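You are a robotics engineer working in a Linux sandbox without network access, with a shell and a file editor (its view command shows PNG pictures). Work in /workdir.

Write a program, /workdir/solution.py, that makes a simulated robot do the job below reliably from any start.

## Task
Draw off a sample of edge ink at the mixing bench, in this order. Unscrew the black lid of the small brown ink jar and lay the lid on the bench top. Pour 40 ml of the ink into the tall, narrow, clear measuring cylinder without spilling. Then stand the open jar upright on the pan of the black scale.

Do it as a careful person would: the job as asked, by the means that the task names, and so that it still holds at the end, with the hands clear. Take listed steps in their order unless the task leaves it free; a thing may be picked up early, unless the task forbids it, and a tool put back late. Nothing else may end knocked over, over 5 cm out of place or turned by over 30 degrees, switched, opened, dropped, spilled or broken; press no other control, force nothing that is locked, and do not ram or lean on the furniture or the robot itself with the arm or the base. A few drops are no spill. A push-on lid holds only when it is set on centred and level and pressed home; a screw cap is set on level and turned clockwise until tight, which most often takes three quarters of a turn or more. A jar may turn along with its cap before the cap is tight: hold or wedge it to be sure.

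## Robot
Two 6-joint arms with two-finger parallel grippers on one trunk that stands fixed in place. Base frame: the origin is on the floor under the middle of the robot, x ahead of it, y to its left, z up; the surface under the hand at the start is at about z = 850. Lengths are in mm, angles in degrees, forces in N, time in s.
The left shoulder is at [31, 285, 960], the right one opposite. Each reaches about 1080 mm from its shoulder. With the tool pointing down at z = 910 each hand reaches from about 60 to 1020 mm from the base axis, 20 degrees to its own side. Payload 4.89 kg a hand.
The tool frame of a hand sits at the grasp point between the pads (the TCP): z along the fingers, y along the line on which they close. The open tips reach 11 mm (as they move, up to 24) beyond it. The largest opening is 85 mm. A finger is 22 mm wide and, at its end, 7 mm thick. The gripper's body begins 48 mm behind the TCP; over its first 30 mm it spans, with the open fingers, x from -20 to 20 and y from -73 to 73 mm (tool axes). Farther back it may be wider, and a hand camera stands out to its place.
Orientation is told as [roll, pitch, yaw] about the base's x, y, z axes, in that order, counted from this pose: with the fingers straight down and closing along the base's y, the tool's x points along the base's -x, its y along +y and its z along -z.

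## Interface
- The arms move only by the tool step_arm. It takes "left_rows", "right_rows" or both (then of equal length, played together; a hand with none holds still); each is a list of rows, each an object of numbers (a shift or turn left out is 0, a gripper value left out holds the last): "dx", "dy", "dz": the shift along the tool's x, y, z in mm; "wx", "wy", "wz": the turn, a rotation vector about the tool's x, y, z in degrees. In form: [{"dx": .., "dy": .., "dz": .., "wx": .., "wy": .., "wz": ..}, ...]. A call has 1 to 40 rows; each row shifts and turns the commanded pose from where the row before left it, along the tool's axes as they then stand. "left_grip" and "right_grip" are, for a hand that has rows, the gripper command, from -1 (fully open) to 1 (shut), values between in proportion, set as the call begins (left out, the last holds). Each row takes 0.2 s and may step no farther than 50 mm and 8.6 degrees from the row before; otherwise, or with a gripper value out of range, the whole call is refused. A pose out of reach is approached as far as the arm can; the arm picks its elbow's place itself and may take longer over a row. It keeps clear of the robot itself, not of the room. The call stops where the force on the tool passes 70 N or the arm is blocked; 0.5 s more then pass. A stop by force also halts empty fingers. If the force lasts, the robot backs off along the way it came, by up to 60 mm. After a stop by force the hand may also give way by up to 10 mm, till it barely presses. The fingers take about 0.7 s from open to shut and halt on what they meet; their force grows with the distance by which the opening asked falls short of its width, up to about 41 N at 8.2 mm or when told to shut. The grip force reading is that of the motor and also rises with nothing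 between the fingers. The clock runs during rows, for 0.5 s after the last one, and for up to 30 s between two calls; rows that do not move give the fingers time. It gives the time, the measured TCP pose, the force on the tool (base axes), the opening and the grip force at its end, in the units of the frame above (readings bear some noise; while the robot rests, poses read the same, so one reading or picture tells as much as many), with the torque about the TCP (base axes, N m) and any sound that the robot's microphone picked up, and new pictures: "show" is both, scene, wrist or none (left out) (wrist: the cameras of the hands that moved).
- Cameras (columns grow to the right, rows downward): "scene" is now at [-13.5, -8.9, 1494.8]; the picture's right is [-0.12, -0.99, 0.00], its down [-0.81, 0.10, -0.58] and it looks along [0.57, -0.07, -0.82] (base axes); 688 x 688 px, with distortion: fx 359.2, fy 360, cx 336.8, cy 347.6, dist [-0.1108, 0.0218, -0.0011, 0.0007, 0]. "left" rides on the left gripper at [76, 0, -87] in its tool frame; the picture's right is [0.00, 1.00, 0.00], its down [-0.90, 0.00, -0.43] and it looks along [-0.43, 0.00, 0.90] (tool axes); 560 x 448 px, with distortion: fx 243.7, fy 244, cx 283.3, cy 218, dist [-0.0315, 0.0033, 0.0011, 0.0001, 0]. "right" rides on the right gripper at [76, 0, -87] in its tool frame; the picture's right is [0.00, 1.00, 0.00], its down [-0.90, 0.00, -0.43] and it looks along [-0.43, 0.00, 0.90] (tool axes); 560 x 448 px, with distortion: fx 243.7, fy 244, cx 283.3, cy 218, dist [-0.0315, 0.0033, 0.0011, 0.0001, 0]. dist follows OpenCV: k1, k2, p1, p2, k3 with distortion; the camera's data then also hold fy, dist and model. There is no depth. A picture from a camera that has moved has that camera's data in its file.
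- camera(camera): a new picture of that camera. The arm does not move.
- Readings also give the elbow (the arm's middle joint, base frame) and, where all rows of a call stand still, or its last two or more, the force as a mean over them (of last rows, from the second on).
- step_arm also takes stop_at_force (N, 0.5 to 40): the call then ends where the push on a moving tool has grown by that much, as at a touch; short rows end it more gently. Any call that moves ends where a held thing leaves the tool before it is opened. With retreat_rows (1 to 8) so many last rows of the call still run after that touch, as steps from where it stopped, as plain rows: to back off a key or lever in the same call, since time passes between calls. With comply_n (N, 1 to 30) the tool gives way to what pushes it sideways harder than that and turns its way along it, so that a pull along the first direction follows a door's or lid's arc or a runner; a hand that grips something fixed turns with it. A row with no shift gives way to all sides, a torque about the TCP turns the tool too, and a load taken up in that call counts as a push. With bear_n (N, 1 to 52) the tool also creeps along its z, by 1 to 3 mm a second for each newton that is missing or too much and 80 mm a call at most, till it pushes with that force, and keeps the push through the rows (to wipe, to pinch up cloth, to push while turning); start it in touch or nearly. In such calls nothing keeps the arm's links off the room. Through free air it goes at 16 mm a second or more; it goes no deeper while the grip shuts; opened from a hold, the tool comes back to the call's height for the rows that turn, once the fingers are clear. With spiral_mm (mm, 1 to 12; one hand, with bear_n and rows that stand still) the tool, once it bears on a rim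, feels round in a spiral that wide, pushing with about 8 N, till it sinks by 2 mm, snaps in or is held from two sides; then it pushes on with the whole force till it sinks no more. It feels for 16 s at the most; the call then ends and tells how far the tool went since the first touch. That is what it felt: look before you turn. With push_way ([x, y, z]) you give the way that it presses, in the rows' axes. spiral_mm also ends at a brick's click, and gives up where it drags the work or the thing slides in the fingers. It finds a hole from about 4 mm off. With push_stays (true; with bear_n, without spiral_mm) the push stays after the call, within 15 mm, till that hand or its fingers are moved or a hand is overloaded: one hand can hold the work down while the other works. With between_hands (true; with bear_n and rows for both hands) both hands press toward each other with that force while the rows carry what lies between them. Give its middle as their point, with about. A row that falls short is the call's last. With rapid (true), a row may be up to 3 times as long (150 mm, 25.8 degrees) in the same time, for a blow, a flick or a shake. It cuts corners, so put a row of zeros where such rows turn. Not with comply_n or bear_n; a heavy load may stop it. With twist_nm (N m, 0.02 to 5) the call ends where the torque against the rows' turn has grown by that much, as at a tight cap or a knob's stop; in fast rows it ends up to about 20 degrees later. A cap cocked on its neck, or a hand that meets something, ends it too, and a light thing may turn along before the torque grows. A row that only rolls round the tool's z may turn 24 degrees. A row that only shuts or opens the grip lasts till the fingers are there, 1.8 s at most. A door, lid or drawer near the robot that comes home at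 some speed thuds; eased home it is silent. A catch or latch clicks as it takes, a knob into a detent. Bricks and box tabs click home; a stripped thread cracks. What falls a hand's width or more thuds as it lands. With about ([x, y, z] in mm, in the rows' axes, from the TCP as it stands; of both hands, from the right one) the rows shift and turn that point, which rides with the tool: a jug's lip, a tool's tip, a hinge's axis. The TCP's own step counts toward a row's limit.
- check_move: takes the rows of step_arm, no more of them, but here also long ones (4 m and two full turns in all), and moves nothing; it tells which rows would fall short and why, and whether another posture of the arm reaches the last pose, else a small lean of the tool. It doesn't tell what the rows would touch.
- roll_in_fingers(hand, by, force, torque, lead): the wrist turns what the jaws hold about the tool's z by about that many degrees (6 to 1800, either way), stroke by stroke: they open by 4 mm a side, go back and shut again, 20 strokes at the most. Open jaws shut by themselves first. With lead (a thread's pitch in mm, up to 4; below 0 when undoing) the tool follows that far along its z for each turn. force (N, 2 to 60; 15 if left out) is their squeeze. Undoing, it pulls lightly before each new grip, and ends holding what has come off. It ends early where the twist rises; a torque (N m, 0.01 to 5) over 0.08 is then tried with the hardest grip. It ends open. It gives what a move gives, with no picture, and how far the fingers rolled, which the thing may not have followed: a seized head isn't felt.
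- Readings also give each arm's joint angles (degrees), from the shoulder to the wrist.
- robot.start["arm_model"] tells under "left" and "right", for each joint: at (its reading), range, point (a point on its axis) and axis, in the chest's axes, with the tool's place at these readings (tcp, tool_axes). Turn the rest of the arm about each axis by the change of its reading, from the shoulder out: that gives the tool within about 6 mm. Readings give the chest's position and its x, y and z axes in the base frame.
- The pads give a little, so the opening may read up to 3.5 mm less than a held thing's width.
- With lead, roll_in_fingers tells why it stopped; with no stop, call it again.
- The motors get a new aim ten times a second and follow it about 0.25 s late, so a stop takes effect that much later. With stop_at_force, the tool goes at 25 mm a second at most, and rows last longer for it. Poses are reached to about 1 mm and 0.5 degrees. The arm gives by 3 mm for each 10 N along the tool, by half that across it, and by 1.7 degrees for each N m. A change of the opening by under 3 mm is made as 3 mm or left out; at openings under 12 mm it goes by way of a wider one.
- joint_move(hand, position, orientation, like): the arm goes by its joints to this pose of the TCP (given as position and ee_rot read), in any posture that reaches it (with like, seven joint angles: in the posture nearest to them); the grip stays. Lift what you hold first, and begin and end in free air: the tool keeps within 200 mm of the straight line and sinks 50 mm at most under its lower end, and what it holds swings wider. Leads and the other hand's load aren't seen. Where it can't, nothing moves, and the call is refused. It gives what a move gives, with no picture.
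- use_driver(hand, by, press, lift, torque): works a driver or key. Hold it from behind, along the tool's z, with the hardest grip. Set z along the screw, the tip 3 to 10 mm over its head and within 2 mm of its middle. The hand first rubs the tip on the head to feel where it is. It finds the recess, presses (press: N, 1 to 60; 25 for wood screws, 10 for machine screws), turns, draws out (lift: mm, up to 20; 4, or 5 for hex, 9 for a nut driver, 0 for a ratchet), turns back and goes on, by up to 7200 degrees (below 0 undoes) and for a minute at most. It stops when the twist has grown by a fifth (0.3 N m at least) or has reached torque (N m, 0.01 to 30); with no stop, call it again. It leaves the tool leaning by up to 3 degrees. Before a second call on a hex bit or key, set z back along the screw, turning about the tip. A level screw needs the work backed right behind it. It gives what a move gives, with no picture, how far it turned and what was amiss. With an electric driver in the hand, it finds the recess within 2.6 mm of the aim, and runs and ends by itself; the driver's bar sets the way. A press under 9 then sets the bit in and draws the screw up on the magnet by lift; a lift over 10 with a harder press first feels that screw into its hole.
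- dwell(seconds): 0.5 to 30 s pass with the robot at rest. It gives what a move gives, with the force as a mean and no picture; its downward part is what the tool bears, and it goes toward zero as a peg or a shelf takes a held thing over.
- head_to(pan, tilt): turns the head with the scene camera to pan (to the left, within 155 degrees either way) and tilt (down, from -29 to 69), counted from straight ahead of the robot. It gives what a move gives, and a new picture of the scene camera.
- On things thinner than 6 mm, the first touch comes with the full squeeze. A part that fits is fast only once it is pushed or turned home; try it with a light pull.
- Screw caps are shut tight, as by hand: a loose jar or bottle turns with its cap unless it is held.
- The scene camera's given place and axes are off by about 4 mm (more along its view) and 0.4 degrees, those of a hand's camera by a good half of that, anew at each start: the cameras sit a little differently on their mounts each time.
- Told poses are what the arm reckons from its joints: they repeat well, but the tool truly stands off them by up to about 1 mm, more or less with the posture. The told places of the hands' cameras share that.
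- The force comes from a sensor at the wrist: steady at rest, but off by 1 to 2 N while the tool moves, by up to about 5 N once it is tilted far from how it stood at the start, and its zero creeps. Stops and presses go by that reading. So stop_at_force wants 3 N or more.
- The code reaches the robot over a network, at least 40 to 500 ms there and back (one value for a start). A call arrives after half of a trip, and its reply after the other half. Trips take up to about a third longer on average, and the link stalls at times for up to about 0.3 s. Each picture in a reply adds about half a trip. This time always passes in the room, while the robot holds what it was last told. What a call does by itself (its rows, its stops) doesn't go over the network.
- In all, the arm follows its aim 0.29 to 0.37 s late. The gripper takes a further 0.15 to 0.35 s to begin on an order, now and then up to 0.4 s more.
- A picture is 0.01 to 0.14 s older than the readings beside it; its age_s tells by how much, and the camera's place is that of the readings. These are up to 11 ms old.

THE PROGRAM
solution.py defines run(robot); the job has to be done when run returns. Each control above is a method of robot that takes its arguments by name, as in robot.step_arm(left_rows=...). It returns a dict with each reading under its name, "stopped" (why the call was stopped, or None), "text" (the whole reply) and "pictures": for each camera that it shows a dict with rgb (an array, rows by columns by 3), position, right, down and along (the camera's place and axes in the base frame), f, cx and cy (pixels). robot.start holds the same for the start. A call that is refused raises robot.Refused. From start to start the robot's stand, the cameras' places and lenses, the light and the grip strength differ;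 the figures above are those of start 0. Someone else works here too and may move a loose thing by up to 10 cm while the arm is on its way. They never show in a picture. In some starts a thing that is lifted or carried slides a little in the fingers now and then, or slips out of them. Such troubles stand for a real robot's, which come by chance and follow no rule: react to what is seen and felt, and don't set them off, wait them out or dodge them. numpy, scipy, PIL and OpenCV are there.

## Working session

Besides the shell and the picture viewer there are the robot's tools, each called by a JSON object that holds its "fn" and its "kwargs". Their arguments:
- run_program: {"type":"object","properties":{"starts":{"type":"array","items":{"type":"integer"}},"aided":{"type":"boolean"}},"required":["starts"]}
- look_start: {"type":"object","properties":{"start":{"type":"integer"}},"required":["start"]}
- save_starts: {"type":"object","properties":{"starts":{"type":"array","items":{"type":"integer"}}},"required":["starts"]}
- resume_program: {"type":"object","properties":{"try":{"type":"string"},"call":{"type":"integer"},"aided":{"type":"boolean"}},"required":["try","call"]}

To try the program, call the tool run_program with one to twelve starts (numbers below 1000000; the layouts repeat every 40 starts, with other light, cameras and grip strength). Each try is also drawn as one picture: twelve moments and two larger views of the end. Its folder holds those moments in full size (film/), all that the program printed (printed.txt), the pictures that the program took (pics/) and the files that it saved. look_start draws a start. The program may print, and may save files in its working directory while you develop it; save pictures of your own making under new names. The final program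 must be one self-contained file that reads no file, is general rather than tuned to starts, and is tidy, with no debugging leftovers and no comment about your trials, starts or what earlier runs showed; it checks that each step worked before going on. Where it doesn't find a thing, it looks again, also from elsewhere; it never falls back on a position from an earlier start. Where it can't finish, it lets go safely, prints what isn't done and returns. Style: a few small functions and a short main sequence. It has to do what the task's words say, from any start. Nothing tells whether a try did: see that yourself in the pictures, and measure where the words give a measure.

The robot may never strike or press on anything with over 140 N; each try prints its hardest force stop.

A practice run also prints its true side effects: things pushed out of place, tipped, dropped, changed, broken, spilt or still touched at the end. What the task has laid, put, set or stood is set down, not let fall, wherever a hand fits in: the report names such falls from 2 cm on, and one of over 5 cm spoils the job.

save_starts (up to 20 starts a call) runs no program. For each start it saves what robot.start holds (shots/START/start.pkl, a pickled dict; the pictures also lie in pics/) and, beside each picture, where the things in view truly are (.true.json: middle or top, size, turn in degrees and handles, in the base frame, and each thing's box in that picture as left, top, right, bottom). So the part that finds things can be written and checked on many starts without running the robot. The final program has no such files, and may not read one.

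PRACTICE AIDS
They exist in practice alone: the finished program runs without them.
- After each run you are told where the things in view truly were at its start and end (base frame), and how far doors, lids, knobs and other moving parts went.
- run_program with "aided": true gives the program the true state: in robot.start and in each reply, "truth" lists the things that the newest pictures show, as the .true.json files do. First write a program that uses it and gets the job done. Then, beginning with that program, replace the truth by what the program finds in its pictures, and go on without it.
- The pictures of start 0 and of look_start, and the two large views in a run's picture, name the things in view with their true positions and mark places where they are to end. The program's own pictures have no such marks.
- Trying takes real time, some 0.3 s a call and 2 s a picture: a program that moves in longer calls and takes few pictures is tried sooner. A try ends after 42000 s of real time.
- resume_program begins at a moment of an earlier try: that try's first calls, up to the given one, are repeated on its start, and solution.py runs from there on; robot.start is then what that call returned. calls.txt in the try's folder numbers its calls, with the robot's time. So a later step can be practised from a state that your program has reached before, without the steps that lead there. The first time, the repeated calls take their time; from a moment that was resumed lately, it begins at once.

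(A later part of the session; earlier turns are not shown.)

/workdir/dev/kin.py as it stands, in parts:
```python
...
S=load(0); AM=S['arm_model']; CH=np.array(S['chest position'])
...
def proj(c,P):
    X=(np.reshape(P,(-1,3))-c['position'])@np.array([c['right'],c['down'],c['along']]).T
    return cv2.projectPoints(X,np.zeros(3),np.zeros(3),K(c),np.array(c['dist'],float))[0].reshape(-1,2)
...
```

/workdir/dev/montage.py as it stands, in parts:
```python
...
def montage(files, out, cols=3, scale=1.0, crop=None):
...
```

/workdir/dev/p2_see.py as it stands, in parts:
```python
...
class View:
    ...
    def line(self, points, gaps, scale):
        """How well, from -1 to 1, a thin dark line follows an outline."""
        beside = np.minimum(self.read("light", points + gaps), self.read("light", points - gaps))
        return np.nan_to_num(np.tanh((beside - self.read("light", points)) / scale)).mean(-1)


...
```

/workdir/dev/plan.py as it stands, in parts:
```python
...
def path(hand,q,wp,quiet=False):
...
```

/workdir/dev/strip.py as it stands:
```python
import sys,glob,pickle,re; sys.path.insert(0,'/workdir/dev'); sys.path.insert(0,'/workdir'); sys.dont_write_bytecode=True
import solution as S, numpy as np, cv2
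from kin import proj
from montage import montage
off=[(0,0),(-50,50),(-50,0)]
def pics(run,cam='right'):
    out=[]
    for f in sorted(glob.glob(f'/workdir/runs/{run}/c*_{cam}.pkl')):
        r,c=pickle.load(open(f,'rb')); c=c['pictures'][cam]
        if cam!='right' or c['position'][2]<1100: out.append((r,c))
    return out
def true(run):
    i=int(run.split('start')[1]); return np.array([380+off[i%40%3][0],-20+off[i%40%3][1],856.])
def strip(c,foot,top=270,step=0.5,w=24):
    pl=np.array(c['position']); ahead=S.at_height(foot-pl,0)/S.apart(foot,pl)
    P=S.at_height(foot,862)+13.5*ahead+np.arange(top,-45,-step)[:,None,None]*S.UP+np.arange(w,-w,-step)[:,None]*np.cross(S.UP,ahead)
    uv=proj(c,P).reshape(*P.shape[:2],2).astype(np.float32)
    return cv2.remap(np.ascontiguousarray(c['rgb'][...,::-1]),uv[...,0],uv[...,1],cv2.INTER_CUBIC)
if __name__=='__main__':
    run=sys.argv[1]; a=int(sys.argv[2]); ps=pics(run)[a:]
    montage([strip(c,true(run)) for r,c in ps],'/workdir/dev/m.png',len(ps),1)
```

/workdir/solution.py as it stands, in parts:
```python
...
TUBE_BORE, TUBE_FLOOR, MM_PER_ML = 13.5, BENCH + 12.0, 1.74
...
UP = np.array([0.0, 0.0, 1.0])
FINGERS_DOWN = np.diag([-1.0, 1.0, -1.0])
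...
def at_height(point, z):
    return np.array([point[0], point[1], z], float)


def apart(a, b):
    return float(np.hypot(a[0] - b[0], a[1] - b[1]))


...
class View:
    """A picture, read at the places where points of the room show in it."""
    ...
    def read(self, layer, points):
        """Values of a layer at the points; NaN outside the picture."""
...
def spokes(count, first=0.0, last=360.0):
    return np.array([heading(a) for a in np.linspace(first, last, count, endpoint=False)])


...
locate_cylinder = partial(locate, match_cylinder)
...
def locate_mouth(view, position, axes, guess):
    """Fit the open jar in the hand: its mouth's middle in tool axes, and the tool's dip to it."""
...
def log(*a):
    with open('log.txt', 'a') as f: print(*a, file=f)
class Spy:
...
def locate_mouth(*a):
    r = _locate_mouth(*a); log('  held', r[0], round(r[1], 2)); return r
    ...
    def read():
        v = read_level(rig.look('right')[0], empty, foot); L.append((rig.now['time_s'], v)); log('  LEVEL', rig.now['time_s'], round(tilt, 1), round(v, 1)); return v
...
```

```bash
cd /workdir; cat dev/montage.py dev/kin.py | head -60; cat dev/x3.py; python3 dev/strip.py 013_start1 7; grep -E "LEVEL|rim|foot" runs/013_start1/log.txt | head -70
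```

```text
import sys, cv2, numpy as np
def montage(files, out, cols=3, scale=1.0, crop=None):
    ims=[]
    for f in files:
        im=cv2.imread(f) if isinstance(f,str) else f
        if crop: im=im[crop[1]:crop[3],crop[0]:crop[2]]
        ims.append(cv2.resize(im,None,fx=scale,fy=scale,interpolation=cv2.INTER_CUBIC if scale>1 else cv2.INTER_AREA))
    h=max(i.shape[0] for i in ims); w=max(i.shape[1] for i in ims)
    rows=(len(ims)+cols-1)//cols
    M=np.zeros((rows*h,cols*w,3),np.uint8)
    for k,i in enumerate(ims):
        M[k//cols*h:k//cols*h+i.shape[0],k%cols*w:k%cols*w+i.shape[1]]=i
    cv2.imwrite(out,M)
import numpy as np, pickle, cv2
from scipy.spatial.transform import Rotation as Rot
from scipy.optimize import least_squares
def load(i): return pickle.load(open(f'/workdir/shots/{i}/start.pkl','rb'))
S=load(0); AM=S['arm_model']; CH=np.array(S['chest position'])
def fk(hand,q,pts=False):
    m=AM[hand]; R=np.eye(3); t=np.zeros(3); P=[]; A=[]
    for i in range(7):
        a=np.array(m['axis'][i]); p=np.array(m['point'][i])
        P.append(R@p+t+CH); A.append(R@a)
        if not a.any(): continue
        Ri=Rot.from_rotvec(a/np.linalg.norm(a)*np.radians(q[i]-m['at'][i])).as_matrix()
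        t=R@(p-Ri@p)+t; R=R@Ri
    pos=R@np.array(m['tcp'])+t+CH; Rt=R@np.array(m['tool_axes']).T
    return (pos,Rt,P,A) if pts else (pos,Rt)
def ik(hand,pos,R,q0):
    def f(q):
        p,Rt=fk(hand,q); return np.r_[p-pos,200*Rot.from_matrix(R.T@Rt).as_rotvec(),q[2]]
    r=least_squares(f,q0,method='lm'); return r.x,np.abs(r.fun).max()
def tool(az,pitch):
    a,p=np.radians([az,pitch]); z=np.array([np.cos(a)*np.cos(p),np.sin(a)*np.cos(p),-np.sin(p)])
    x=np.array([np.cos(a)*np.sin(p),np.sin(a)*np.sin(p),np.cos(p)]); return np.c_[x,np.cross(z,x),z]
def K(c): return np.array([[c['f'],0,c['cx']],[0,c['fy'],c['cy']],[0,0,1.]])
def ray(c,uv):
    n=cv2.undistortPoints(np.array(uv,float).reshape(-1,1,2),K(c),np.array(c['dist'],float)).reshape(-1,2)
    return np.c_[n,np.ones(len(n))]@np.array([c['right'],c['down'],c['along']])
def onz(c,uv,z):
    d=ray(c,uv); p=np.array(c['position']); return p+d*((z-p[2])/d[:,2:3])
def proj(c,P):
    X=(np.reshape(P,(-1,3))-c['position'])@np.array([c['right'],c['down'],c['along']]).T
    return cv2.projectPoints(X,np.zeros(3),np.zeros(3),K(c),np.array(c['dist'],float))[0].reshape(-1,2)
def tri(obs):
    A=np.zeros((3,3));b=np.zeros(3)
    for c,uv in obs:
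        d=ray(c,uv)[0];d/=np.linalg.norm(d);M=np.eye(3)-np.outer(d,d);A+=M;b+=M@c['position']
    return np.linalg.solve(A,b)
def rows_to(rig, hand, wps):
    p, A = rig.pose(hand); out = []
    for q, B in wps:
        out.append(dict(zip(("dx", "dy", "dz", "wx", "wy", "wz"), map(float, np.r_[A.T @ (q - p), Rotation.from_matrix(A.T @ B).as_rotvec(degrees=True)]))))
        p, A = q, B
    return out
def run(robot):
    rig = Rig(Spy(robot))
    jar = np.array([270., 230, 928])
    rig.go('left', at_height(jar - 100 * heading(-150), 1020), tool_axes(-150, 16))
    rig.go('right', np.array([300, -200, 1200.]), tool_axes(-120, 90))
    r = robot.head_to(pan=-30, tilt=20); pickle.dump(r['pictures']['scene'], open('hood.pkl', 'wb'))
    rig.go('left', at_height(jar, 885) - 100 * tool_axes(-150, 16)[:, 2])
    rig.go('left', at_height(jar, 885), speed=50)
    for az in (-150, -165, -135, -120):
        rig.go('left', at_height(jar, 885), tool_axes(az, 16))
        print('LEFT AZ', az, rig.now['left_joint angles'])
        for raz in (az + 20,):
            wps = [(at_height(jar + (0, -100, 0), 1155), tool_axes(raz, 90)), (at_height(jar + (0, -100, 0), 1000), tool_axes(raz, 90)), (at_height(jar, 1000), tool_axes(raz, 90)), (at_height(jar, 931), tool_axes(raz, 90)),
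                   (at_height(jar, 931), tool_axes(raz - 40, 90)), (at_height(jar, 931), tool_axes(raz + 40, 90)), (at_height(jar, 1000), tool_axes(raz + 40, 90)), (at_height(jar, 1155), tool_axes(raz + 40, 90))]
            r = robot.check_move(right_rows=rows_to(rig, 'right', wps))
            print({k: v for k, v in r.items() if k != 'pictures'})
    rig.go('left', at_height(jar, 885), tool_axes(-150, 16))
    for d in ((-1, 0, 0), (0, 1, 0), (-.7, .7, 0)):
        wps = [(at_height(jar + (50, -100, 0), 1155), tool_axes(-120, 90)), (at_height(jar + (50, -50, 0), 1000), tool_axes(-120, 90))]
        wps += [(at_height(jar + 20 * k * np.array(d), 1000), tool_axes(-120, 90)) for k in range(0, 7)]
        print(d, robot.check_move(right_rows=rows_to(rig, 'right', wps))['text'][:900])
  foot [331.   23.3 856. ]
  rim 25.0 [ 326.6   29.7 1100. ] 0.08
  LEVEL 135.7 45.0 0.0
  rim 45.0 [ 331.    26.6 1100. ] 0.11
  LEVEL 138.4 45.0 0.0
  LEVEL 140.5 52.5 0.0
  rim 52.5 [ 329.6   27.3 1100. ] 0.42
  LEVEL 143.1 52.5 0.0
  LEVEL 145.2 60.0 0.0
  rim 60.0 [ 330.    26.5 1100. ] 0.82
  LEVEL 147.7 60.0 0.0
  LEVEL 149.7 67.5 5.2
  LEVEL 151.6 67.5 13.2
  LEVEL 153.5 72.5 19.0
  LEVEL 155.4 72.5 30.2
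  LEVEL 157.2 72.5 26.1
  LEVEL 159.1 76.8 37.1
  LEVEL 161.0 76.8 33.9
  LEVEL 162.7 79.2 37.4
  LEVEL 164.6 79.2 40.2
  LEVEL 166.6 64.2 41.7
  LEVEL 168.5 64.2 37.4
  LEVEL 170.3 64.2 37.4
  LEVEL 172.2 64.2 37.4
  LEVEL 180.0 64.2 37.4
```

View /workdir/dev/m.png

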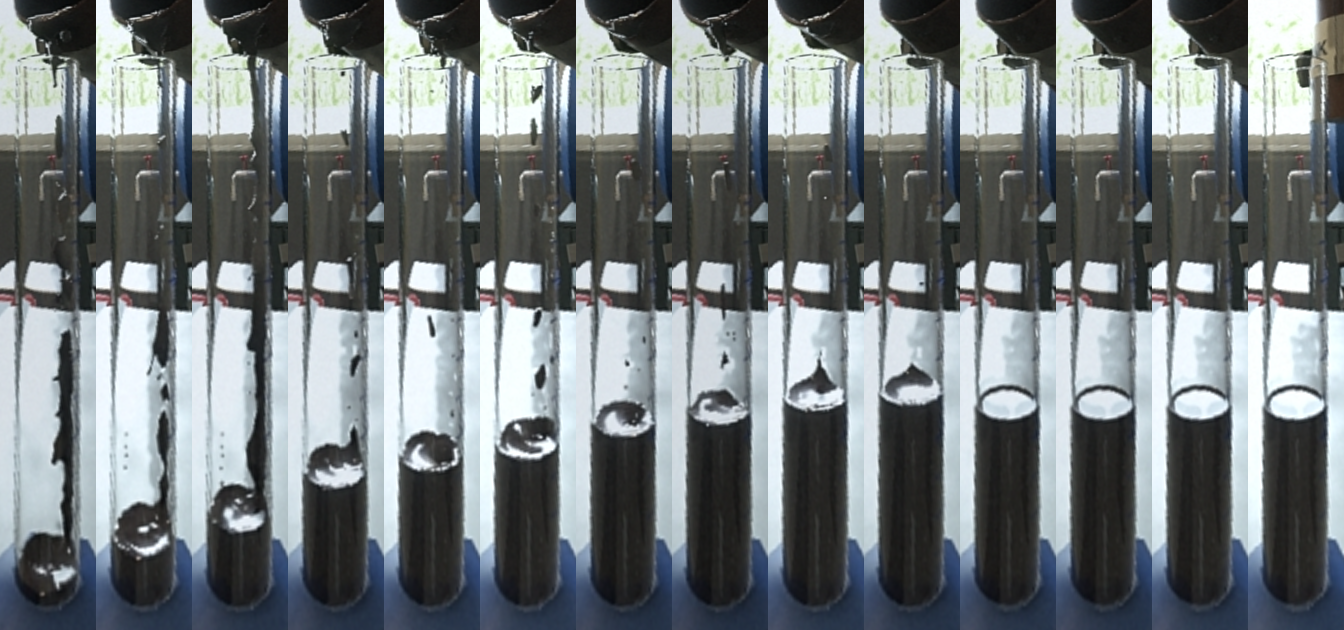

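```bash
cd /workdir; cat > dev/t8.py <<'E'
import sys; sys.path.insert(0,'/workdir/dev')
from strip import *
np.set_printoptions(precision=1, suppress=True, linewidth=200)
mass={7:37,1:64,2:51,9:72,11:47,6:70}
ims=[]
for s in mass:
    run=f'013_start{s}'; ps=pics(run); foot=true(run)
    c0=ps[0][1]; print(s,'cam',np.array(c0['position'])-foot*[1,1,0], len(ps))
    for k in (0,-6,-1):
        c=ps[k][1]
        im=strip(c,foot,top=120,step=0.25,w=22)
        for h in range(-40,120,10): cv2.line(im,(0,int((120-h)*4)),(6 if h else 20,int((120-h)*4)),(0,0,255),1)
        if k!=-6 and (k==-1 or s in (7,2)): ims.append(im)
montage(ims,'/workdir/dev/m.png',len(ims),1)
E
python3 dev/t8.py; cat shots/1/pics/000_scene.true.json | tr -d ' \n' | head -c 900
```

```text
7 cam [  37.7 -192.6 1056.6] 16
1 cam [  38.7 -194.5 1055.8] 21
2 cam [  37.5 -193.1 1056.7] 24
9 cam [  34.9 -193.9 1056.7] 22
11 cam [  36.1 -195.4 1056.5] 14
6 cam [  33.  -195.  1056.2] 17
{"time_s":0.0,"things":[{"name":"edgeinkjar","centre":[270.0,230.0,887.0],"size":[64.0,64.0,75.0],"yaw":-90.0,"tilt":0,"foot_top_z":[850.0,925.0],"box":[221,359,254,386]},{"name":"measuringcylinder","centre":[330.0,30.0,975.0],"size":[66.0,57.0,250.0],"yaw":90.0,"tilt":0,"foot_top_z":[850.0,1100.0],"box":[317,270,343,365]},{"name":"mixingscalepan","top":[740.0,-118.0,868.0],"size":[146.0,140.0],"yaw":180.0},{"name":"cementcan","centre":[500.0,-100.0,915.0],"size":[80.0,80.0,130.0],"yaw":-90.0,"tilt":0,"foot_top_z":[850.0,980.0],"box":[367,245,408,308]},{"name":"edgeinkjarlid","centre":[270.0,230.0,921.0],"size":[72.0,71.0,14.0],"yaw":-90.0,"tilt":0,"foot_top_z":[914.0,928.0],"box":[211,341,248,375]}]}
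```

View /workdir/dev/m.png

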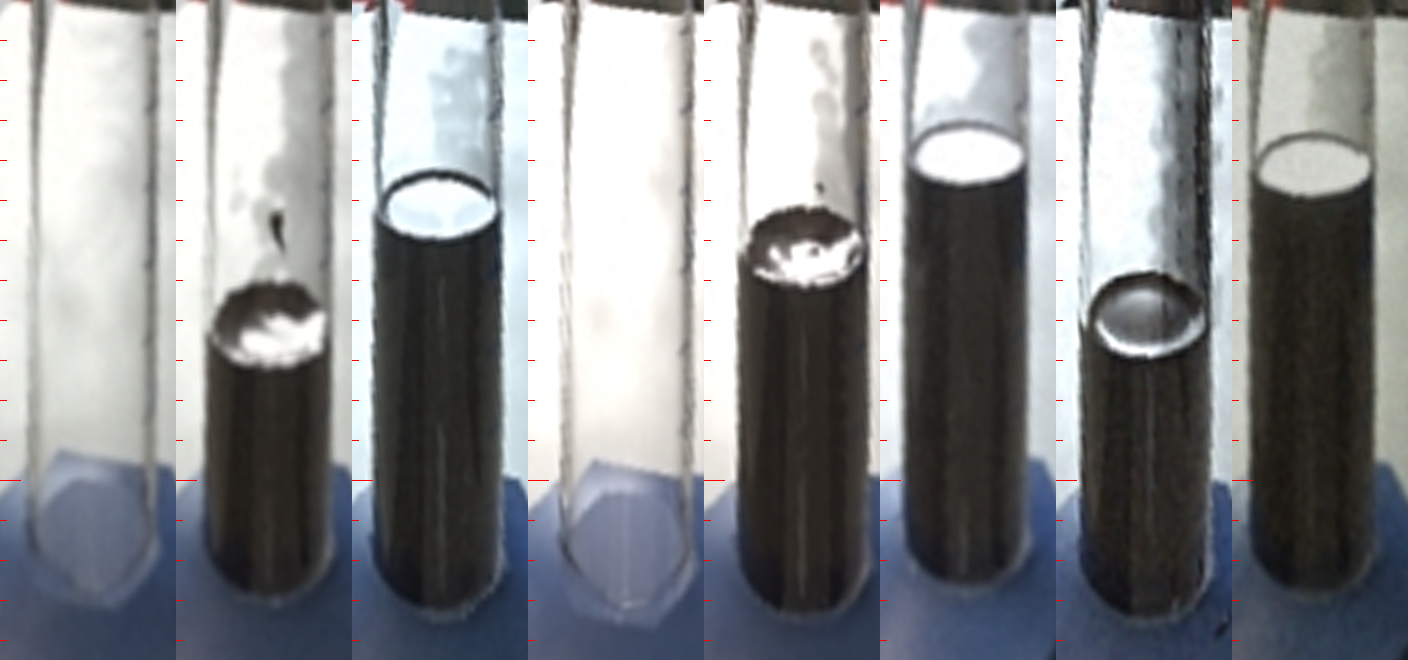

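```bash
cd /workdir; cat > dev/t8.py <<'E'
import sys; sys.path.insert(0,'/workdir/dev')
from strip import *
from solution import *
np.set_printoptions(precision=1, suppress=True, linewidth=220)
def read_level(view, empty, foot):
    facing = np.degrees(np.arctan2(*(foot - view.place)[1::-1]))
    volumes = np.arange(0, 65, 0.25)
    arcs = np.vstack([spokes(15, facing + side - 56, facing + side + 64) for side in (0, 180)])
    points = at_height(foot, TUBE_FLOOR) + MM_PER_ML * volumes[:, None, None] * UP + TUBE_BORE * arcs
    ink = [empty.read("light", points + k * UP) - view.read("light", points + k * UP) for k in (-1.5, 1.5)]
    e = np.tanh((ink[0] - ink[1]) / 0.5)
    fits = e.mean(1)
    k=fits.argmax()
    o=fits[np.abs(volumes-volumes[k])>3].max()
    return volumes[k], fits[k], o
mass={7:37,1:64,2:51,9:72,11:47,6:70}
for s in mass:
    run=f'013_start{s}'; ps=pics(run); foot=true(run)
    e=View(ps[0][1]); f,sc=locate_cylinder([e],foot,12.0)
    R=np.array([read_level(View(c),e,f) for r,c in ps[1:]]); T=np.array([r['time_s'] for r,c in ps[1:]])
    tl=[float(l.split()[2]) for l in open(f'runs/{run}/log.txt') if 'LEVEL' in l]
    print(s,'foot err',(f-foot)[:2],'mass',mass[s],'ratio',round(mass[s]/R[-1,0],2))
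    k=max(0,np.argmax(R[:,1]>0.25)-1)
    print(' t',T[k:]-T[k]);print(' a',np.array(tl[k:]));print(' v',R[k:,0]);print(' s',(R[k:,1]*100).astype(int));print(' o',(R[k:,2]*100).astype(int))
E
python3 dev/t8.py
```

```text
7 foot err [ 1.7 -3. ] mass 37 ratio 1.24
 t [ 0.   1.9  3.6  5.5  7.2  9.1 10.8 12.5 14.1 21.3]
 a [60.  67.5 67.5 72.5 72.5 57.5 57.5 57.5 57.5 57.5]
 v [62.5  5.  12.  16.8 26.2 29.5 29.8 29.8 29.8 29.8]
 s [ 1 62 77 86 79 85 91 91 91 91]
 o [ 0 17 27 24 31 30 34 34 34 34]
1 foot err [ 1.  -6.7] mass 64 ratio 1.36
 t [ 0.   2.   3.9  5.8  7.7  9.5 11.4 13.3 15.  16.9 18.9 20.8 22.6 24.5 32.3]
 a [60.  67.5 67.5 72.5 72.5 72.5 76.8 76.8 79.2 79.2 64.2 64.2 64.2 64.2 64.2]
 v [ 0.   5.2 13.5 19.  30.  33.5 37.2 42.2 45.  48.8 50.5 47.  47.  47.  47. ]
 s [ 1 60 76 77 82 93 83 88 79 77 79 93 93 93 93]
 o [ 0 17 24 25 27 30 30 36 35 35 35 32 30 32 32]
2 foot err [ 4. -6.] mass 51 ratio 1.24
 t [ 0.   1.5  2.7  3.9  5.1  6.3  7.5  8.7  9.9 11.  12.2 13.4 14.4 15.6 17.  18.2 19.4 20.6 26.4]
 a [60.  60.  60.  65.  65.  65.  68.4 68.4 68.4 70.3 70.3 70.3 71.3 71.3 56.3 56.3 56.3 56.3 56.3]
 v [46.8  3.8  4.8  6.  15.2 19.8 22.8 27.8 30.8 33.  35.8 37.  37.8 39.8 41.  41.2 41.2 41.2 41. ]
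 s [ 1 77 81 77 68 85 64 79 91 93 59 95 92 95 91 88 88 88 87]
 o [ 1 23 22 24 20 28 36 24 25 29 32 33 36 34 34 33 33 33 34]
9 foot err [ 0.  -1.7] mass 72 ratio 1.37
 t [ 0.   1.7  3.1  4.6  5.9  7.3  8.5  9.9 11.3 12.7 13.9 15.3 17.1 18.5 20.  21.3 27.7]
 a [60.  60.  60.  65.  65.  65.  67.6 67.6 72.6 72.6 74.4 74.4 59.4 59.4 59.4 59.4 59.4]
 v [60.8  5.8  9.5 12.5 20.8 25.  28.2 32.5 37.  45.5 50.  53.8 55.5 52.5 52.5 52.5 52.5]
 s [ 8 60 74 75 73 76 75 77 83 72 80 78 81 68 67 67 68]
 o [ 4 25 25 31 30 26 26 32 32 36 35 38 43 36 37 38 37]
11 foot err [ 2.3 -8. ] mass 47 ratio 1.42
 t [ 0.   2.   3.9  5.4  7.2  8.8 10.4 11.9 18.3]
 a [60.  60.  67.5 67.5 52.5 52.5 52.5 52.5 52.5]
 v [ 6.5  5.2 14.8 29.2 34.8 32.8 32.8 32.8 33. ]
 s [14 63 72 84 90 93 93 94 95]
 o [ 6 18 29 32 30 26 25 28 27]
6 foot err [-0.7 -3.3] mass 70 ratio 1.37
 t [ 0.   1.9  4.3  5.9  7.9  9.6 11.2 13.  14.9 16.6 18.3 20.  26.9]
 a [52.5 60.  60.  60.  65.  65.  66.1 66.1 51.1 51.1 51.1 51.1 51.1]
 v [52.2  3.2 15.  18.2 29.  43.  47.2 52.2 54.8 53.2 51.2 51.  51.2]
 s [ 1 25 74 77 64 77 76 79 78 68 72 71 72]
 o [ 1 13 25 26 19 33 31 38 41 41 38 36 36]
```

```bash
cd /workdir
cat > dev/t9.py <<'E'
import sys; sys.path.insert(0,'/workdir/dev')
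from strip import *
from solution import *
ims=[]
for s in (1,2,11,6):
    run=f'013_start{s}'; ps=pics(run,'left'); foot=true(run); rim=at_height(foot,1100)
    sel=[(r,c) for r,c in ps if np.linalg.norm(np.array(c['position'])-rim)<260][1:]
    print(s,len(sel))
    for r,c in sel[:5]:
        u,v=proj(c,rim)[0]; im=c['rgb'][...,::-1]
        cr=cv2.getRectSubPix(np.ascontiguousarray(im),(130,110),(float(u),float(v)+10))
        ims.append(cr)
    while len(ims)%5: ims.append(np.zeros_like(cr))
montage(ims,'/workdir/dev/m.png',5,2)
E
python3 dev/t9.py; for s in 1 2 11 6; do grep -E "rim|held" runs/013_start$s/log.txt | tr -s ' ' | tr '\n' ';'; echo; done
```

```text
1 6
2 5
11 5
6 5
 held [ 38. 0.2 -11.3 16.6] 0.91; held [ 38. 0.4 -11.1 16.3] 0.98; held [ 38.7 0.2 -11.1 16.6] 1.0; rim 25.0 [ 326.6 29.7 1100. ] 0.08; held [ 38.8 0.4 -11.5 16.4] 1.13; rim 45.0 [ 331. 26.6 1100. ] 0.11; held [ 38.8 0.2 -10.9 16.7] 1.11; rim 52.5 [ 329.6 27.3 1100. ] 0.42; held [ 38.8 0.3 -11. 17.1] 1.04; rim 60.0 [ 330. 26.5 1100. ] 0.82; held [ 38.1 0.2 -11.2 16.5] 0.98;
 held [ 33.8 1.3 -12.5 16.3] 0.93; held [ 32.4 1.2 -14.3 17.6] 0.96; held [ 32.1 1.3 -14. 17.3] 1.06; rim 25.0 [ 331.6 -16.3 1100. ] 0.24; held [ 32.4 1.2 -13.5 17.7] 1.11; rim 45.0 [ 328.1 -28.3 1100. ] -0.07; held [ 32.1 1.1 -13.8 18.2] 1.09; rim 52.5 [ 332.6 -30.6 1100. ] -0.05; held [ 32. 1.5 -13.6 18.8] 0.96; rim 60.0 [ 328.9 -24.8 1100. ] 0.04; held [ 19.7 1.3 -16.6 22.5] 1.02;
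 held [ 36.6 2.1 -17.3 16.8] 0.9;# 47 105.4 s l [269.4, 173.7, 1064.7] [0.1, 74.1, 60.1] F [-4.8, -1.1, 0.5] w 12.3 stopped in row 21 (left hand): the held thing left the tool; the commanded pose ; held [ 38.3 2. -11.8 16.5] 0.87; held [ 38.4 1.9 -11.6 16.7] 0.9; held [ 38.7 1.9 -11.6 16. ] 0.92; rim 25.0 [ 327.3 -19.9 1100. ] 0.12; held [ 38.1 2.4 -11.7 15.7] 1.01; rim 45.0 [ 330.5 -30.9 1100. ] -0.05; held [ 38.6 2.1 -10.5 16.2] 1.02; rim 52.5 [ 330.2 -31. 1100. ] -0.08; held [37.8 2.2 -8.7 16.8] 0.89; rim 60.0 [ 331.8 -33.2 1100. ] -0.03; held [ 35.4 1.5 -12.3 17.8] 0.93;
 held [ 35.1 -0.1 -14.6 16.7] 0.99; held [ 34.9 -0.5 -14.2 16.7] 1.07; held [ 35.4 -0.2 -14.4 15.9] 1.07; rim 25.0 [ 382.2 -17.3 1100. ] 0.58; held [ 34.7 -0.3 -13.4 16.5] 1.21; rim 45.0 [ 383.1 -19.2 1100. ] 0.7; held [ 34.8 -0.2 -13.4 17. ] 1.15; rim 52.5 [ 382.8 -19.6 1100. ] 0.63; held [ 34.9 -0.3 -12.7 21. ] 0.84; rim 60.0 [ 382.6 -19.6 1100. ] 0.65; held [ 34.8 -0.4 -13.8 16.7] 1.05;
```

View /workdir/dev/m.png

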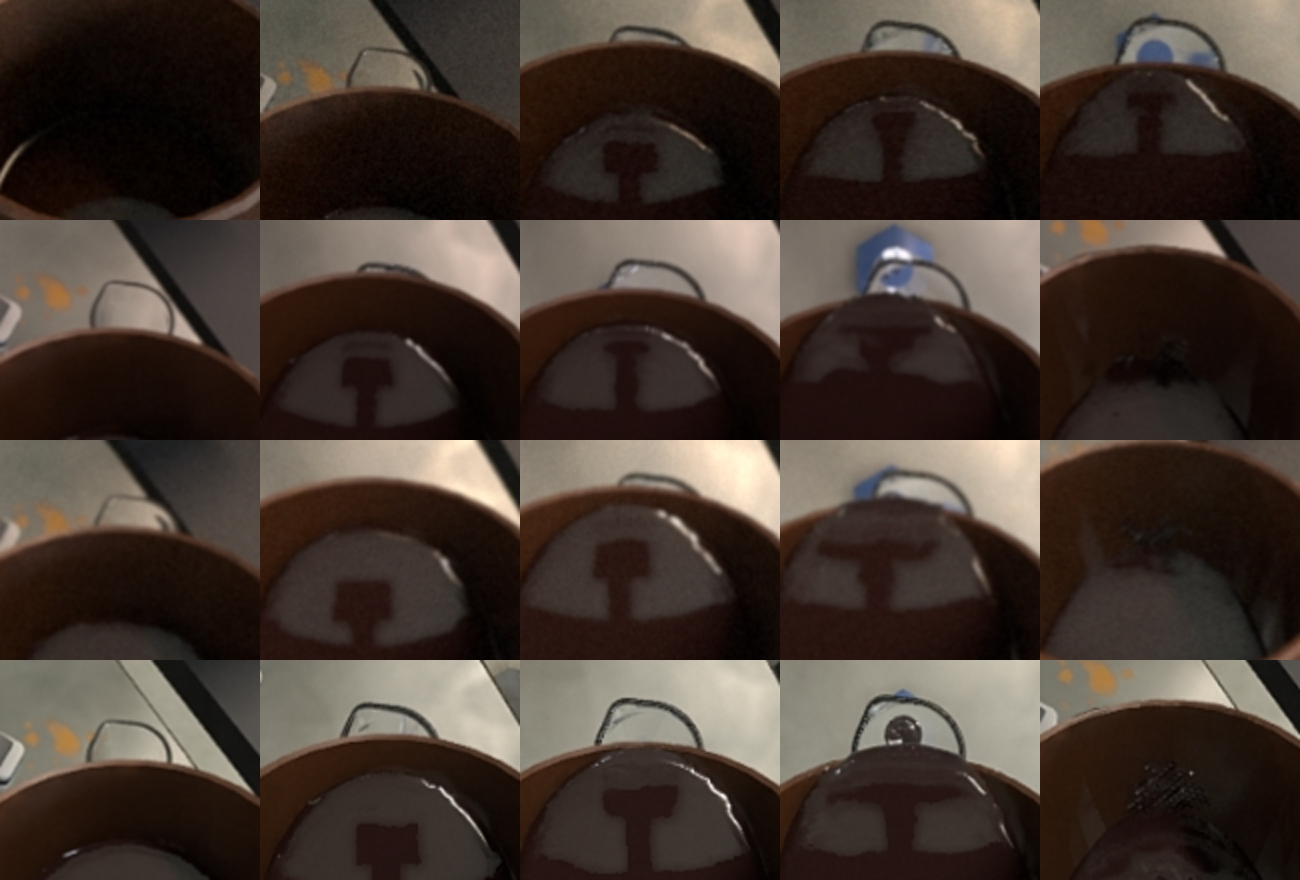

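```bash
cd /workdir; for r in 011_start2 011_start4 011_start11 012_start2 012_start4 012_start11 009_start2 009_start3; do echo $r; cat runs/$r/log.txt runs/$r/printed.txt 2>/dev/null | grep -E "held|left the tool" | cut -c1-70 | tr -s ' ' | tr '\n' ';'; echo; done
cat > dev/t9.py <<'E'
import sys; sys.path.insert(0,'/workdir/dev')
from strip import *
from solution import *
np.set_printoptions(precision=1, suppress=True, linewidth=220)
run='013_start2'
for r,c in pics(run,'left'):
    p=np.array(r['left_position']); A=Rotation.from_euler('xyz',r['left_ee_rot'],degrees=True).as_matrix()@FINGERS_DOWN
    h,s=locate_mouth(View(c),p,A,np.array([32,1,-14,17.]))
    print(r['time_s'],p,round(np.degrees(np.arcsin(-A[2,2])),1),h,round(s,2),r['left_width'],r['left_grip_force'])
ims=[]
for run in ('013_start2','013_start6'):
  ps=pics(run); rim=at_height(true(run),1100)
  for r,c in ps[4:][::2][:8] if run[-1]=='2' else ps[5:13]:
    u,v=proj(c,rim)[0]; ims.append(cv2.getRectSubPix(np.ascontiguousarray(c['rgb'][...,::-1]),(80,100),(float(u)+8,float(v)-10)))
montage(ims,'/workdir/dev/m.png',8,2.2)
E
python3 dev/t9.py
```

```text
011_start2

011_start4

011_start11

012_start2
held [ 33.6 1.2 -12.6 16.3] 0.9407327771186829;held [ 34. 1.2 -13.6 16.5] 0.9176850318908691;held [ 25.4 1. -16.8 21. ] 1.060584306716919;
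012_start4
held [23.1 -0.6 -5.6 16.3] 0.9558628797531128;held [22.7 -0.9 -5.5 16.2] 0.9839913845062256;held [23.2 -0.9 -6.1 15.8] 0.9981750249862671;
012_start11
held [ 37.6 2. -16.5 15.2] 0.8605867624282837;# 45 101.2 l [270.8, 172.7, 973.7] [-0.7, 74.2, 59.3] F [-5.3, -1.3, 0;held [ 38.4 2.2 -12.6 16.8] 0.8499428033828735;held [ 34.3 1.9 -15.3 19.7] 0.9358690977096558;held [ 20.5 1.9 -19.4 24.3] 0.9875900745391846;
009_start2
held [ 35.2 1.3 -10. 16.7] 0.8964176177978516;# 50 94.1 l [270.6, 178.8, 993.3] [0.3, 73.9, 60.3] F [-0.6, 0.2, 1.4];<run_path>.Failed: the left hand did not get through: stopped in row 1;
009_start3
held [ 36.2 -0.2 -13.4 16.7] 0.9317491054534912;held (array([ 34.7, -0.1, -15.3, 18.7]), np.float64(1.01437032222747;
91.1 [272.6 174.4 885.6] 15.9 [ 33.7   1.4 -12.4  16.5] 0.93 62.9 30.8
112.6 [ 376.8   56.7 1154.9] 16.0 [ 32.4   1.2 -14.4  17.6] 0.96 62.0 28.7
115.5 [ 375.1   43.1 1133.4] 42.5 [ 32.1   1.3 -14.   17.3] 1.06 62.0 28.6
118.0 [ 356.2   10.2 1122.6] 62.4 [ 32.4   1.2 -13.5  17.7] 1.11 62.0 29.0
120.9 [ 356.4   11.1 1123.3] 70.1 [ 32.1   1.1 -13.8  18.2] 1.09 62.0 28.3
123.8 [ 356.1   10.  1126.3] 78.2 [ 32.    1.5 -13.6  18.8] 0.96 62.0 28.5
146.9 [ 358.5   13.4 1134.3] 43.6 [ 29.1   1.5 -13.   19.1] 1.09 62.0 28.6
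165.3 [ 748.1 -172.3  989.6] 15.9 [ 19.8   1.3 -16.7  22.4] 1.02 62.0 28.0
177.5 [ 697.6  -22.  1020.1] 22.6 [ 41.1   1.  -21.7  19.6] 0.19 85.2 0.1
```

View /workdir/dev/m.png

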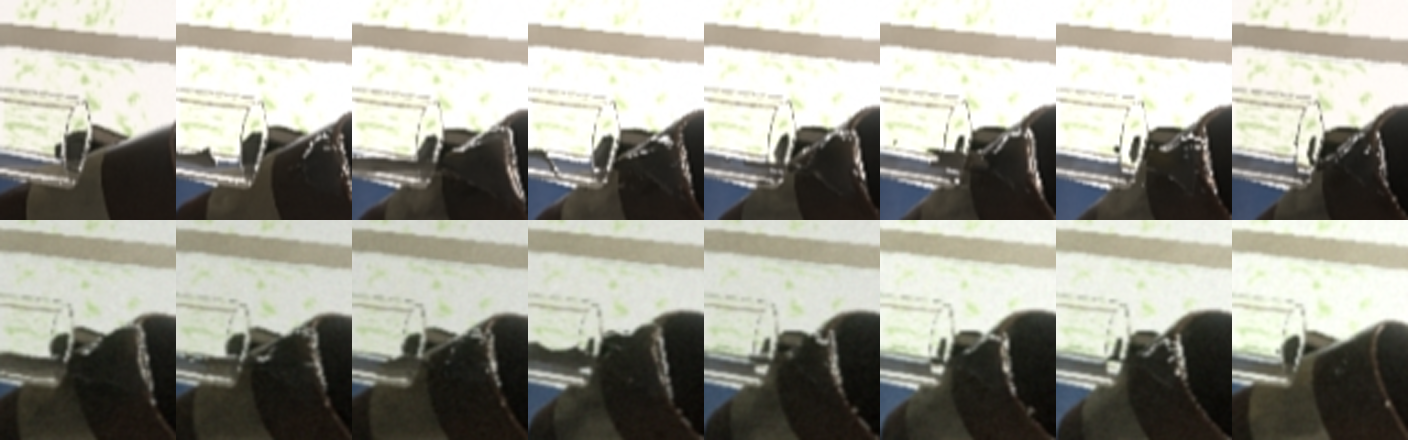

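```bash
cd /workdir; cat > dev/t9.py <<'E'
import sys; sys.path.insert(0,'/workdir/dev')
from strip import *
from solution import *
def top(c,foot):
    pl=np.array(c['position']); ahead=S.at_height(foot-pl,0)/S.apart(foot,pl)
    P=S.at_height(foot,1100)+np.arange(35,-45,-.2)[:,None,None]*S.UP+np.arange(22,-26,-.2)[:,None]*np.cross(S.UP,ahead)
    uv=proj(c,P).reshape(*P.shape[:2],2).astype(np.float32)
    im=cv2.remap(np.ascontiguousarray(c['rgb'][...,::-1]),uv[...,0],uv[...,1],cv2.INTER_CUBIC)
    return (255*(im/255.)**0.6).astype(np.uint8)
ims=[]
for run,ks in (('013_start11',(6,7,8,9)),('013_start7',(7,9,10)),('013_start9',(7,9,13)),('013_start6',(6,9))):
  ps=pics(run)
  for k in ks: ims.append(top(ps[k][1],true(run)))
montage(ims,'/workdir/dev/m.png',6,0.9)
E
python3 dev/t9.py; for s in 7 9; do grep -E "rim|foot" runs/013_start$s/log.txt | tr -s ' ' | tr '\n' ';'; echo; done
```

```text
 foot [331.7 27. 856. ]; rim 25.0 [ 332.8 29.7 1100. ] 0.59; rim 45.0 [ 332.4 29.5 1100. ] 0.64; rim 52.5 [ 332.4 29.4 1100. ] 0.66; rim 60.0 [ 332.5 29.2 1100. ] 0.5;
 foot [380. -21.7 856. ]; rim 25.0 [ 379.2 -21.4 1100. ] 0.44; rim 45.0 [ 380.6 -22. 1100. ] 0.52; rim 52.5 [ 379. -20.9 1100. ] 0.67; rim 60.0 [ 378.9 -21.4 1100. ] 0.77;
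```

View /workdir/dev/m.png

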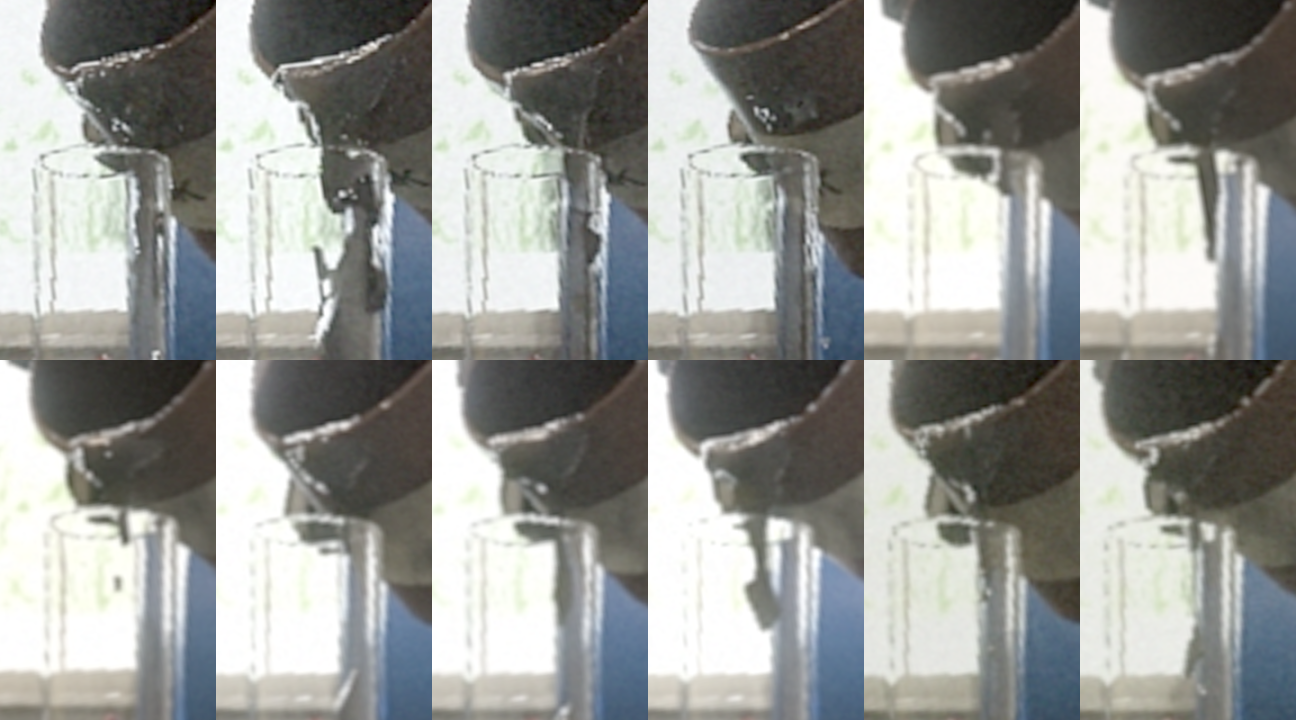

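```bash
cd /workdir
cat > dev/t10.py <<'E'
import numpy as np
from scipy.optimize import least_squares
np.set_printoptions(precision=2, suppress=True, linewidth=200)
D={7:([0,1.9,3.6,5.5,7.2,9.1,10.8],[60,67.5,67.5,72.5,72.5,57.5,57.5],[0,5,12,16.8,26.2,29.5,29.8]),
1:([0,2,3.9,5.8,7.7,9.5,11.4,13.3,15,16.9,18.9],[60,67.5,67.5,72.5,72.5,72.5,76.8,76.8,79.2,79.2,64.2],[0,5.2,13.5,19,30,33.5,37.2,42.2,45,48.8,50.5]),
2:([-3,-1.3,0,1.5,2.7,3.9,5.1,6.3,7.5,8.7,9.9,11,12.2,13.4,14.4,15.6,17,18.2],[52.5,60,60,60,60,65,65,65,68.4,68.4,68.4,70.3,70.3,70.3,71.3,71.3,56.3,56.3],[0,0,0,3.8,4.8,6,15.2,19.8,22.8,27.8,30.8,33,35.8,37,37.8,39.8,41,41.2]),
9:([0,1.7,3.1,4.6,5.9,7.3,8.5,9.9,11.3,12.7,13.9,15.3,17.1],[60,60,60,65,65,65,67.6,67.6,72.6,72.6,74.4,74.4,59.4],[0,5.8,9.5,12.5,20.8,25,28.2,32.5,37,45.5,50,53.8,55.5])}
D[2]=tuple(x[1:] for x in D[2]); D[2][0][0]=-0.3; 
D[2]=([-1.5,0]+D[2][0][2:],[52.5,60]+D[2][1][2:],[0,0]+D[2][2][2:])
D[9]=([-1.6]+D[9][0],[52.5]+D[9][1],[0]+D[9][2])
lag={7:.45,1:.5,2:.25,9:.33}
def sim(T,A,th0,k,p,sl,dl,tau,trip):
    ts=np.arange(T[0]-1,T[-1]+1,.02); a=np.full_like(ts,A[0])
    for i in range(1,len(T)):
        dur=.2*max(1,np.ceil(abs(A[i]-A[i-1])/(3 if A[i]>A[i-1] else 5))); a+=(A[i]-A[i-1])*np.clip((ts-(T[i]-.5-dur+.33))/dur,0,1)
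    V=0;W=0;o=[]
    for x in a:
        E=max(0,sl*(x-th0)-V); V+=.02*k*E**p; W+=.02*(V-W)/tau; o.append(W)
    return np.interp(np.array(T)+trip-dl,ts,o)
def res(x):
    r=[]
    for j,(s,(T,A,v)) in enumerate(D.items()):
        m=sim(T,A,x[5+j],*np.abs(x[:5]),lag[s]); v=np.array(v); r+=list(np.where(v>0,m+3.5-v,np.maximum(0,m-1)))
    return np.array(r)
f=least_squares(res,[.15,1.6,3,.4,.3,61,61,58,57.],diff_step=1e-3); print(f.x,f.fun.std()); print(f.fun)
E
python3 dev/t10.py
```

```text
[ 0.    9.56  3.2  -0.34  0.92 59.45 58.98 54.57 53.04] 0.9124692108869388
[ 0.    0.07 -0.73  0.32  0.43 -0.11 -0.01  0.    0.67 -0.36  0.17 -1.22 -2.32 -2.26  0.59  0.8   2.12  2.2   0.    0.    0.76  0.58  1.53  0.71 -0.33 -0.97 -0.03 -0.17 -0.96 -0.63  0.13  0.32 -0.06
  0.01  0.11  0.    0.    2.3   0.32  0.54  0.74 -0.01 -1.48 -1.03 -0.73  0.49 -0.65 -0.26  0.25]
```

```bash
cd /workdir; cat > dev/t11.py <<'E'
import numpy as np, itertools
rng=np.random.default_rng(0)
class W:
    def __init__(s):
        s.trip=rng.uniform(.05,.6); s.sl=rng.uniform(2.6,3.4); s.th0=rng.uniform(50,66); s.t=0; s.V=0; s.W=0; s.H=[0]; s.moves=[]; s.a=40; s.cmd=40; s.asleep=None; s.calm=0
        if rng.random()<.5: s.q=lambda E,k=rng.uniform(.1,.25):k*E**1.6; s.tau=.3; s.dl=.4
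        else: s.q=lambda E:(E/18.5)**9.56 if E>0 else 0; s.tau=.9; s.dl=.34; s.th0-=5
    def run(s,T):
        for _ in range(int(round(T/.02))):
            s.t+=.02; a=40+sum(d*min(1,max(0,(s.t-t0)/dur)) for t0,dur,d in s.moves)
            if s.asleep is not None and abs(a-s.asleep)>6.5: s.asleep=None; s.calm=0
            q=0 if s.asleep is not None else min(40,s.q(max(0,s.sl*(a-s.th0)-s.V)))
            s.calm=s.calm+.02 if q<.4 else 0
            if s.calm>2 and s.asleep is None: s.asleep=a
            s.V+=.02*q; s.W+=.02*(s.V-s.W)/s.tau; s.H.append(s.W)
    def tip(s,tilt,spin=15):
        s.run(s.trip/2); d=tilt-s.cmd; s.cmd=tilt; dur=.2*max(1,np.ceil(5*abs(d)/spin))
        if d: s.moves.append((s.t+.33,dur,d))
        s.run(dur+.5); s.now=s.t; s.run(s.trip/2)
    def look(s):
        s.run(s.trip/2); v=s.H[max(0,len(s.H)-1-int(s.dl/.02))]; s.run(s.trip+.05)
        return v+3.8+rng.normal(0,.5) if v>.3 else 0
def ctl(w,extra,hor,gain,mx,frac,after):
    amount=rate=0; tm=0; period=1; tilt=40; passes=0
    def upd():
        nonlocal amount,rate,tm,period
        a=max(amount,w.look()-3.8); period=w.now-tm; tm=w.now; rate=(a-amount)/period; amount=a
    while amount<37.5 and passes<4:
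        passes+=1; done=False
        while not done and tilt<100:
            tilt+=np.clip((40+extra-amount-hor*rate)/gain,0,mx) if amount else 7.5
            for k in range(2):
                w.tip(tilt); upd()
                left=40-amount-after*rate
                if left<frac*rate*period: w.run(max(0,left)/max(rate,.1)); done=True; break
            if amount>2 and rate<.2: done=True
        w.tip(tilt-15,25); upd(); w.tip(tilt-15); upd()
    w.run(3); return w.V,passes,w.t
for P in [(4,2.5,4,5,1,.85),(4,2.5,4,5,.7,.85),(6,2.5,4,5,.8,1),(3,2,4,4,.8,1),(3,2,3.2,4,.8,1),(2,1.5,3.2,4,.8,1),(4,1.5,4,3,.8,1),(5,1.5,4,4,.8,1),(6,1.5,4,3,.8,1.1)]:
    rng=np.random.default_rng(0); R=np.array([ctl(W(),*P) for _ in range(120)])
    print(P,np.round(np.percentile(R[:,0],[0,5,50,95,100]),1),'topups',round((R[:,1]>1).mean(),2),'t',round(R[:,2].mean(),1))
E
time python3 dev/t11.py
```

```text
(4, 2.5, 4, 5, 1, 0.85) [37.  37.7 40.1 42.4 44. ] topups 0.46 t 30.1
(4, 2.5, 4, 5, 0.7, 0.85) [37.  37.8 40.2 42.2 44. ] topups 0.2 t 29.5
(6, 2.5, 4, 5, 0.8, 1) [37.  37.7 40.9 43.5 43.8] topups 0.38 t 28.7
(3, 2, 4, 4, 0.8, 1) [37.3 38.4 40.  42.  43.4] topups 0.42 t 29.8
(3, 2, 3.2, 4, 0.8, 1) [36.6 37.1 40.9 43.  43.7] topups 0.53 t 30.3
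(2, 1.5, 3.2, 4, 0.8, 1) [37.  37.6 40.3 42.7 43.5] topups 0.54 t 29.1
(4, 1.5, 4, 3, 0.8, 1) [36.7 37.6 39.5 42.3 43.9] topups 0.33 t 30.4
(5, 1.5, 4, 4, 0.8, 1) [36.6 37.8 40.8 43.4 44.2] topups 0.51 t 29.2
(6, 1.5, 4, 3, 0.8, 1.1) [36.4 37.8 40.9 44.2 45.3] topups 0.44 t 30.1
real	0m4.366s
user	0m4.332s
sys	0m0.048s
```

```bash
cd /workdir; sed -i '/^def ctl/,$d' dev/t11.py; cat >> dev/t11.py <<'E'
def ctl(w,hor,T,lo,hi,frac,after,mix):
    amount=rate=0; tm=0; period=1; tilt=40; passes=0
    def upd():
        nonlocal amount,rate,tm,period
        a=max(amount,w.look()-3.8); period=w.now-tm; tm=w.now; rate=mix*rate+(1-mix)*(a-amount)/period; amount=a
    while not amount:
        tilt+=7.5; w.tip(tilt); upd()
        if not amount: w.tip(tilt); upd()
    while amount<37.5 and passes<4:
        passes+=1
        while tilt<100:
            tilt+=period*np.clip((40-amount-hor*rate)/T,lo,hi)/3.1
            w.tip(tilt); upd()
            left=40-amount-after*rate
            if left<frac*rate*period: w.run(max(0,left)/max(rate,.1)); break
        w.tip(tilt-15,25); upd(); w.tip(tilt-15); upd()
    w.run(3); return w.V,passes,w.t
for P in [(2.5,4,1.5,4,.8,1.2,0),(2.5,4,1.5,4,.8,1.2,.3),(3,6,1.5,4,.8,1.2,0),(3,6,1.2,4,.8,1.2,0),(3,6,1.2,4,.7,1.2,.3),(3,6,1,4,.7,1.2,0),(4,6,1.2,3,.7,1.2,0),(4,6,1.2,3,.7,1.4,0),(4,8,1.5,3,.7,1.2,0),(4,8,1.5,1.5,.7,1.2,0),(4,8,1.8,1.8,.7,1.2,0)]:
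    rng=np.random.default_rng(0); R=np.array([ctl(W(),*P) for _ in range(200)])
    print(P,np.round(np.percentile(R[:,0],[0,5,50,95,100]),1),'topups',round((R[:,1]>1).mean(),2),'t',round(R[:,2].mean(),1))
E
time python3 dev/t11.py
```

```text
(2.5, 4, 1.5, 4, 0.8, 1.2, 0) [37.2 37.9 40.3 43.6 44.7] topups 0.27 t 29.9
(2.5, 4, 1.5, 4, 0.8, 1.2, 0.3) [37.  38.1 40.2 44.1 46.4] topups 0.31 t 29.7
(3, 6, 1.5, 4, 0.8, 1.2, 0) [37.6 38.3 40.1 42.7 44.7] topups 0.16 t 31.3
(3, 6, 1.2, 4, 0.8, 1.2, 0) [37.2 38.2 40.1 42.1 43.7] topups 0.14 t 32.2
(3, 6, 1.2, 4, 0.7, 1.2, 0.3) [37.5 38.5 40.4 42.3 43.9] topups 0.08 t 32.8
(3, 6, 1, 4, 0.7, 1.2, 0) [36.9 38.2 40.  41.8 42.7] topups 0.09 t 33.3
(4, 6, 1.2, 3, 0.7, 1.2, 0) [37.4 38.1 40.2 42.1 43.3] topups 0.06 t 34.2
(4, 6, 1.2, 3, 0.7, 1.4, 0) [37.3 38.  40.1 41.9 43.3] topups 0.08 t 34.4
(4, 8, 1.5, 3, 0.7, 1.2, 0) [37.1 38.4 40.4 42.4 43.6] topups 0.05 t 33.4
(4, 8, 1.5, 1.5, 0.7, 1.2, 0) [37.5 38.4 40.5 42.5 44.1] topups 0.04 t 36.7
(4, 8, 1.8, 1.8, 0.7, 1.2, 0) [37.  38.6 40.5 43.2 44.7] topups 0.06 t 33.7
real	0m13.852s
user	0m13.726s
sys	0m0.030s
```

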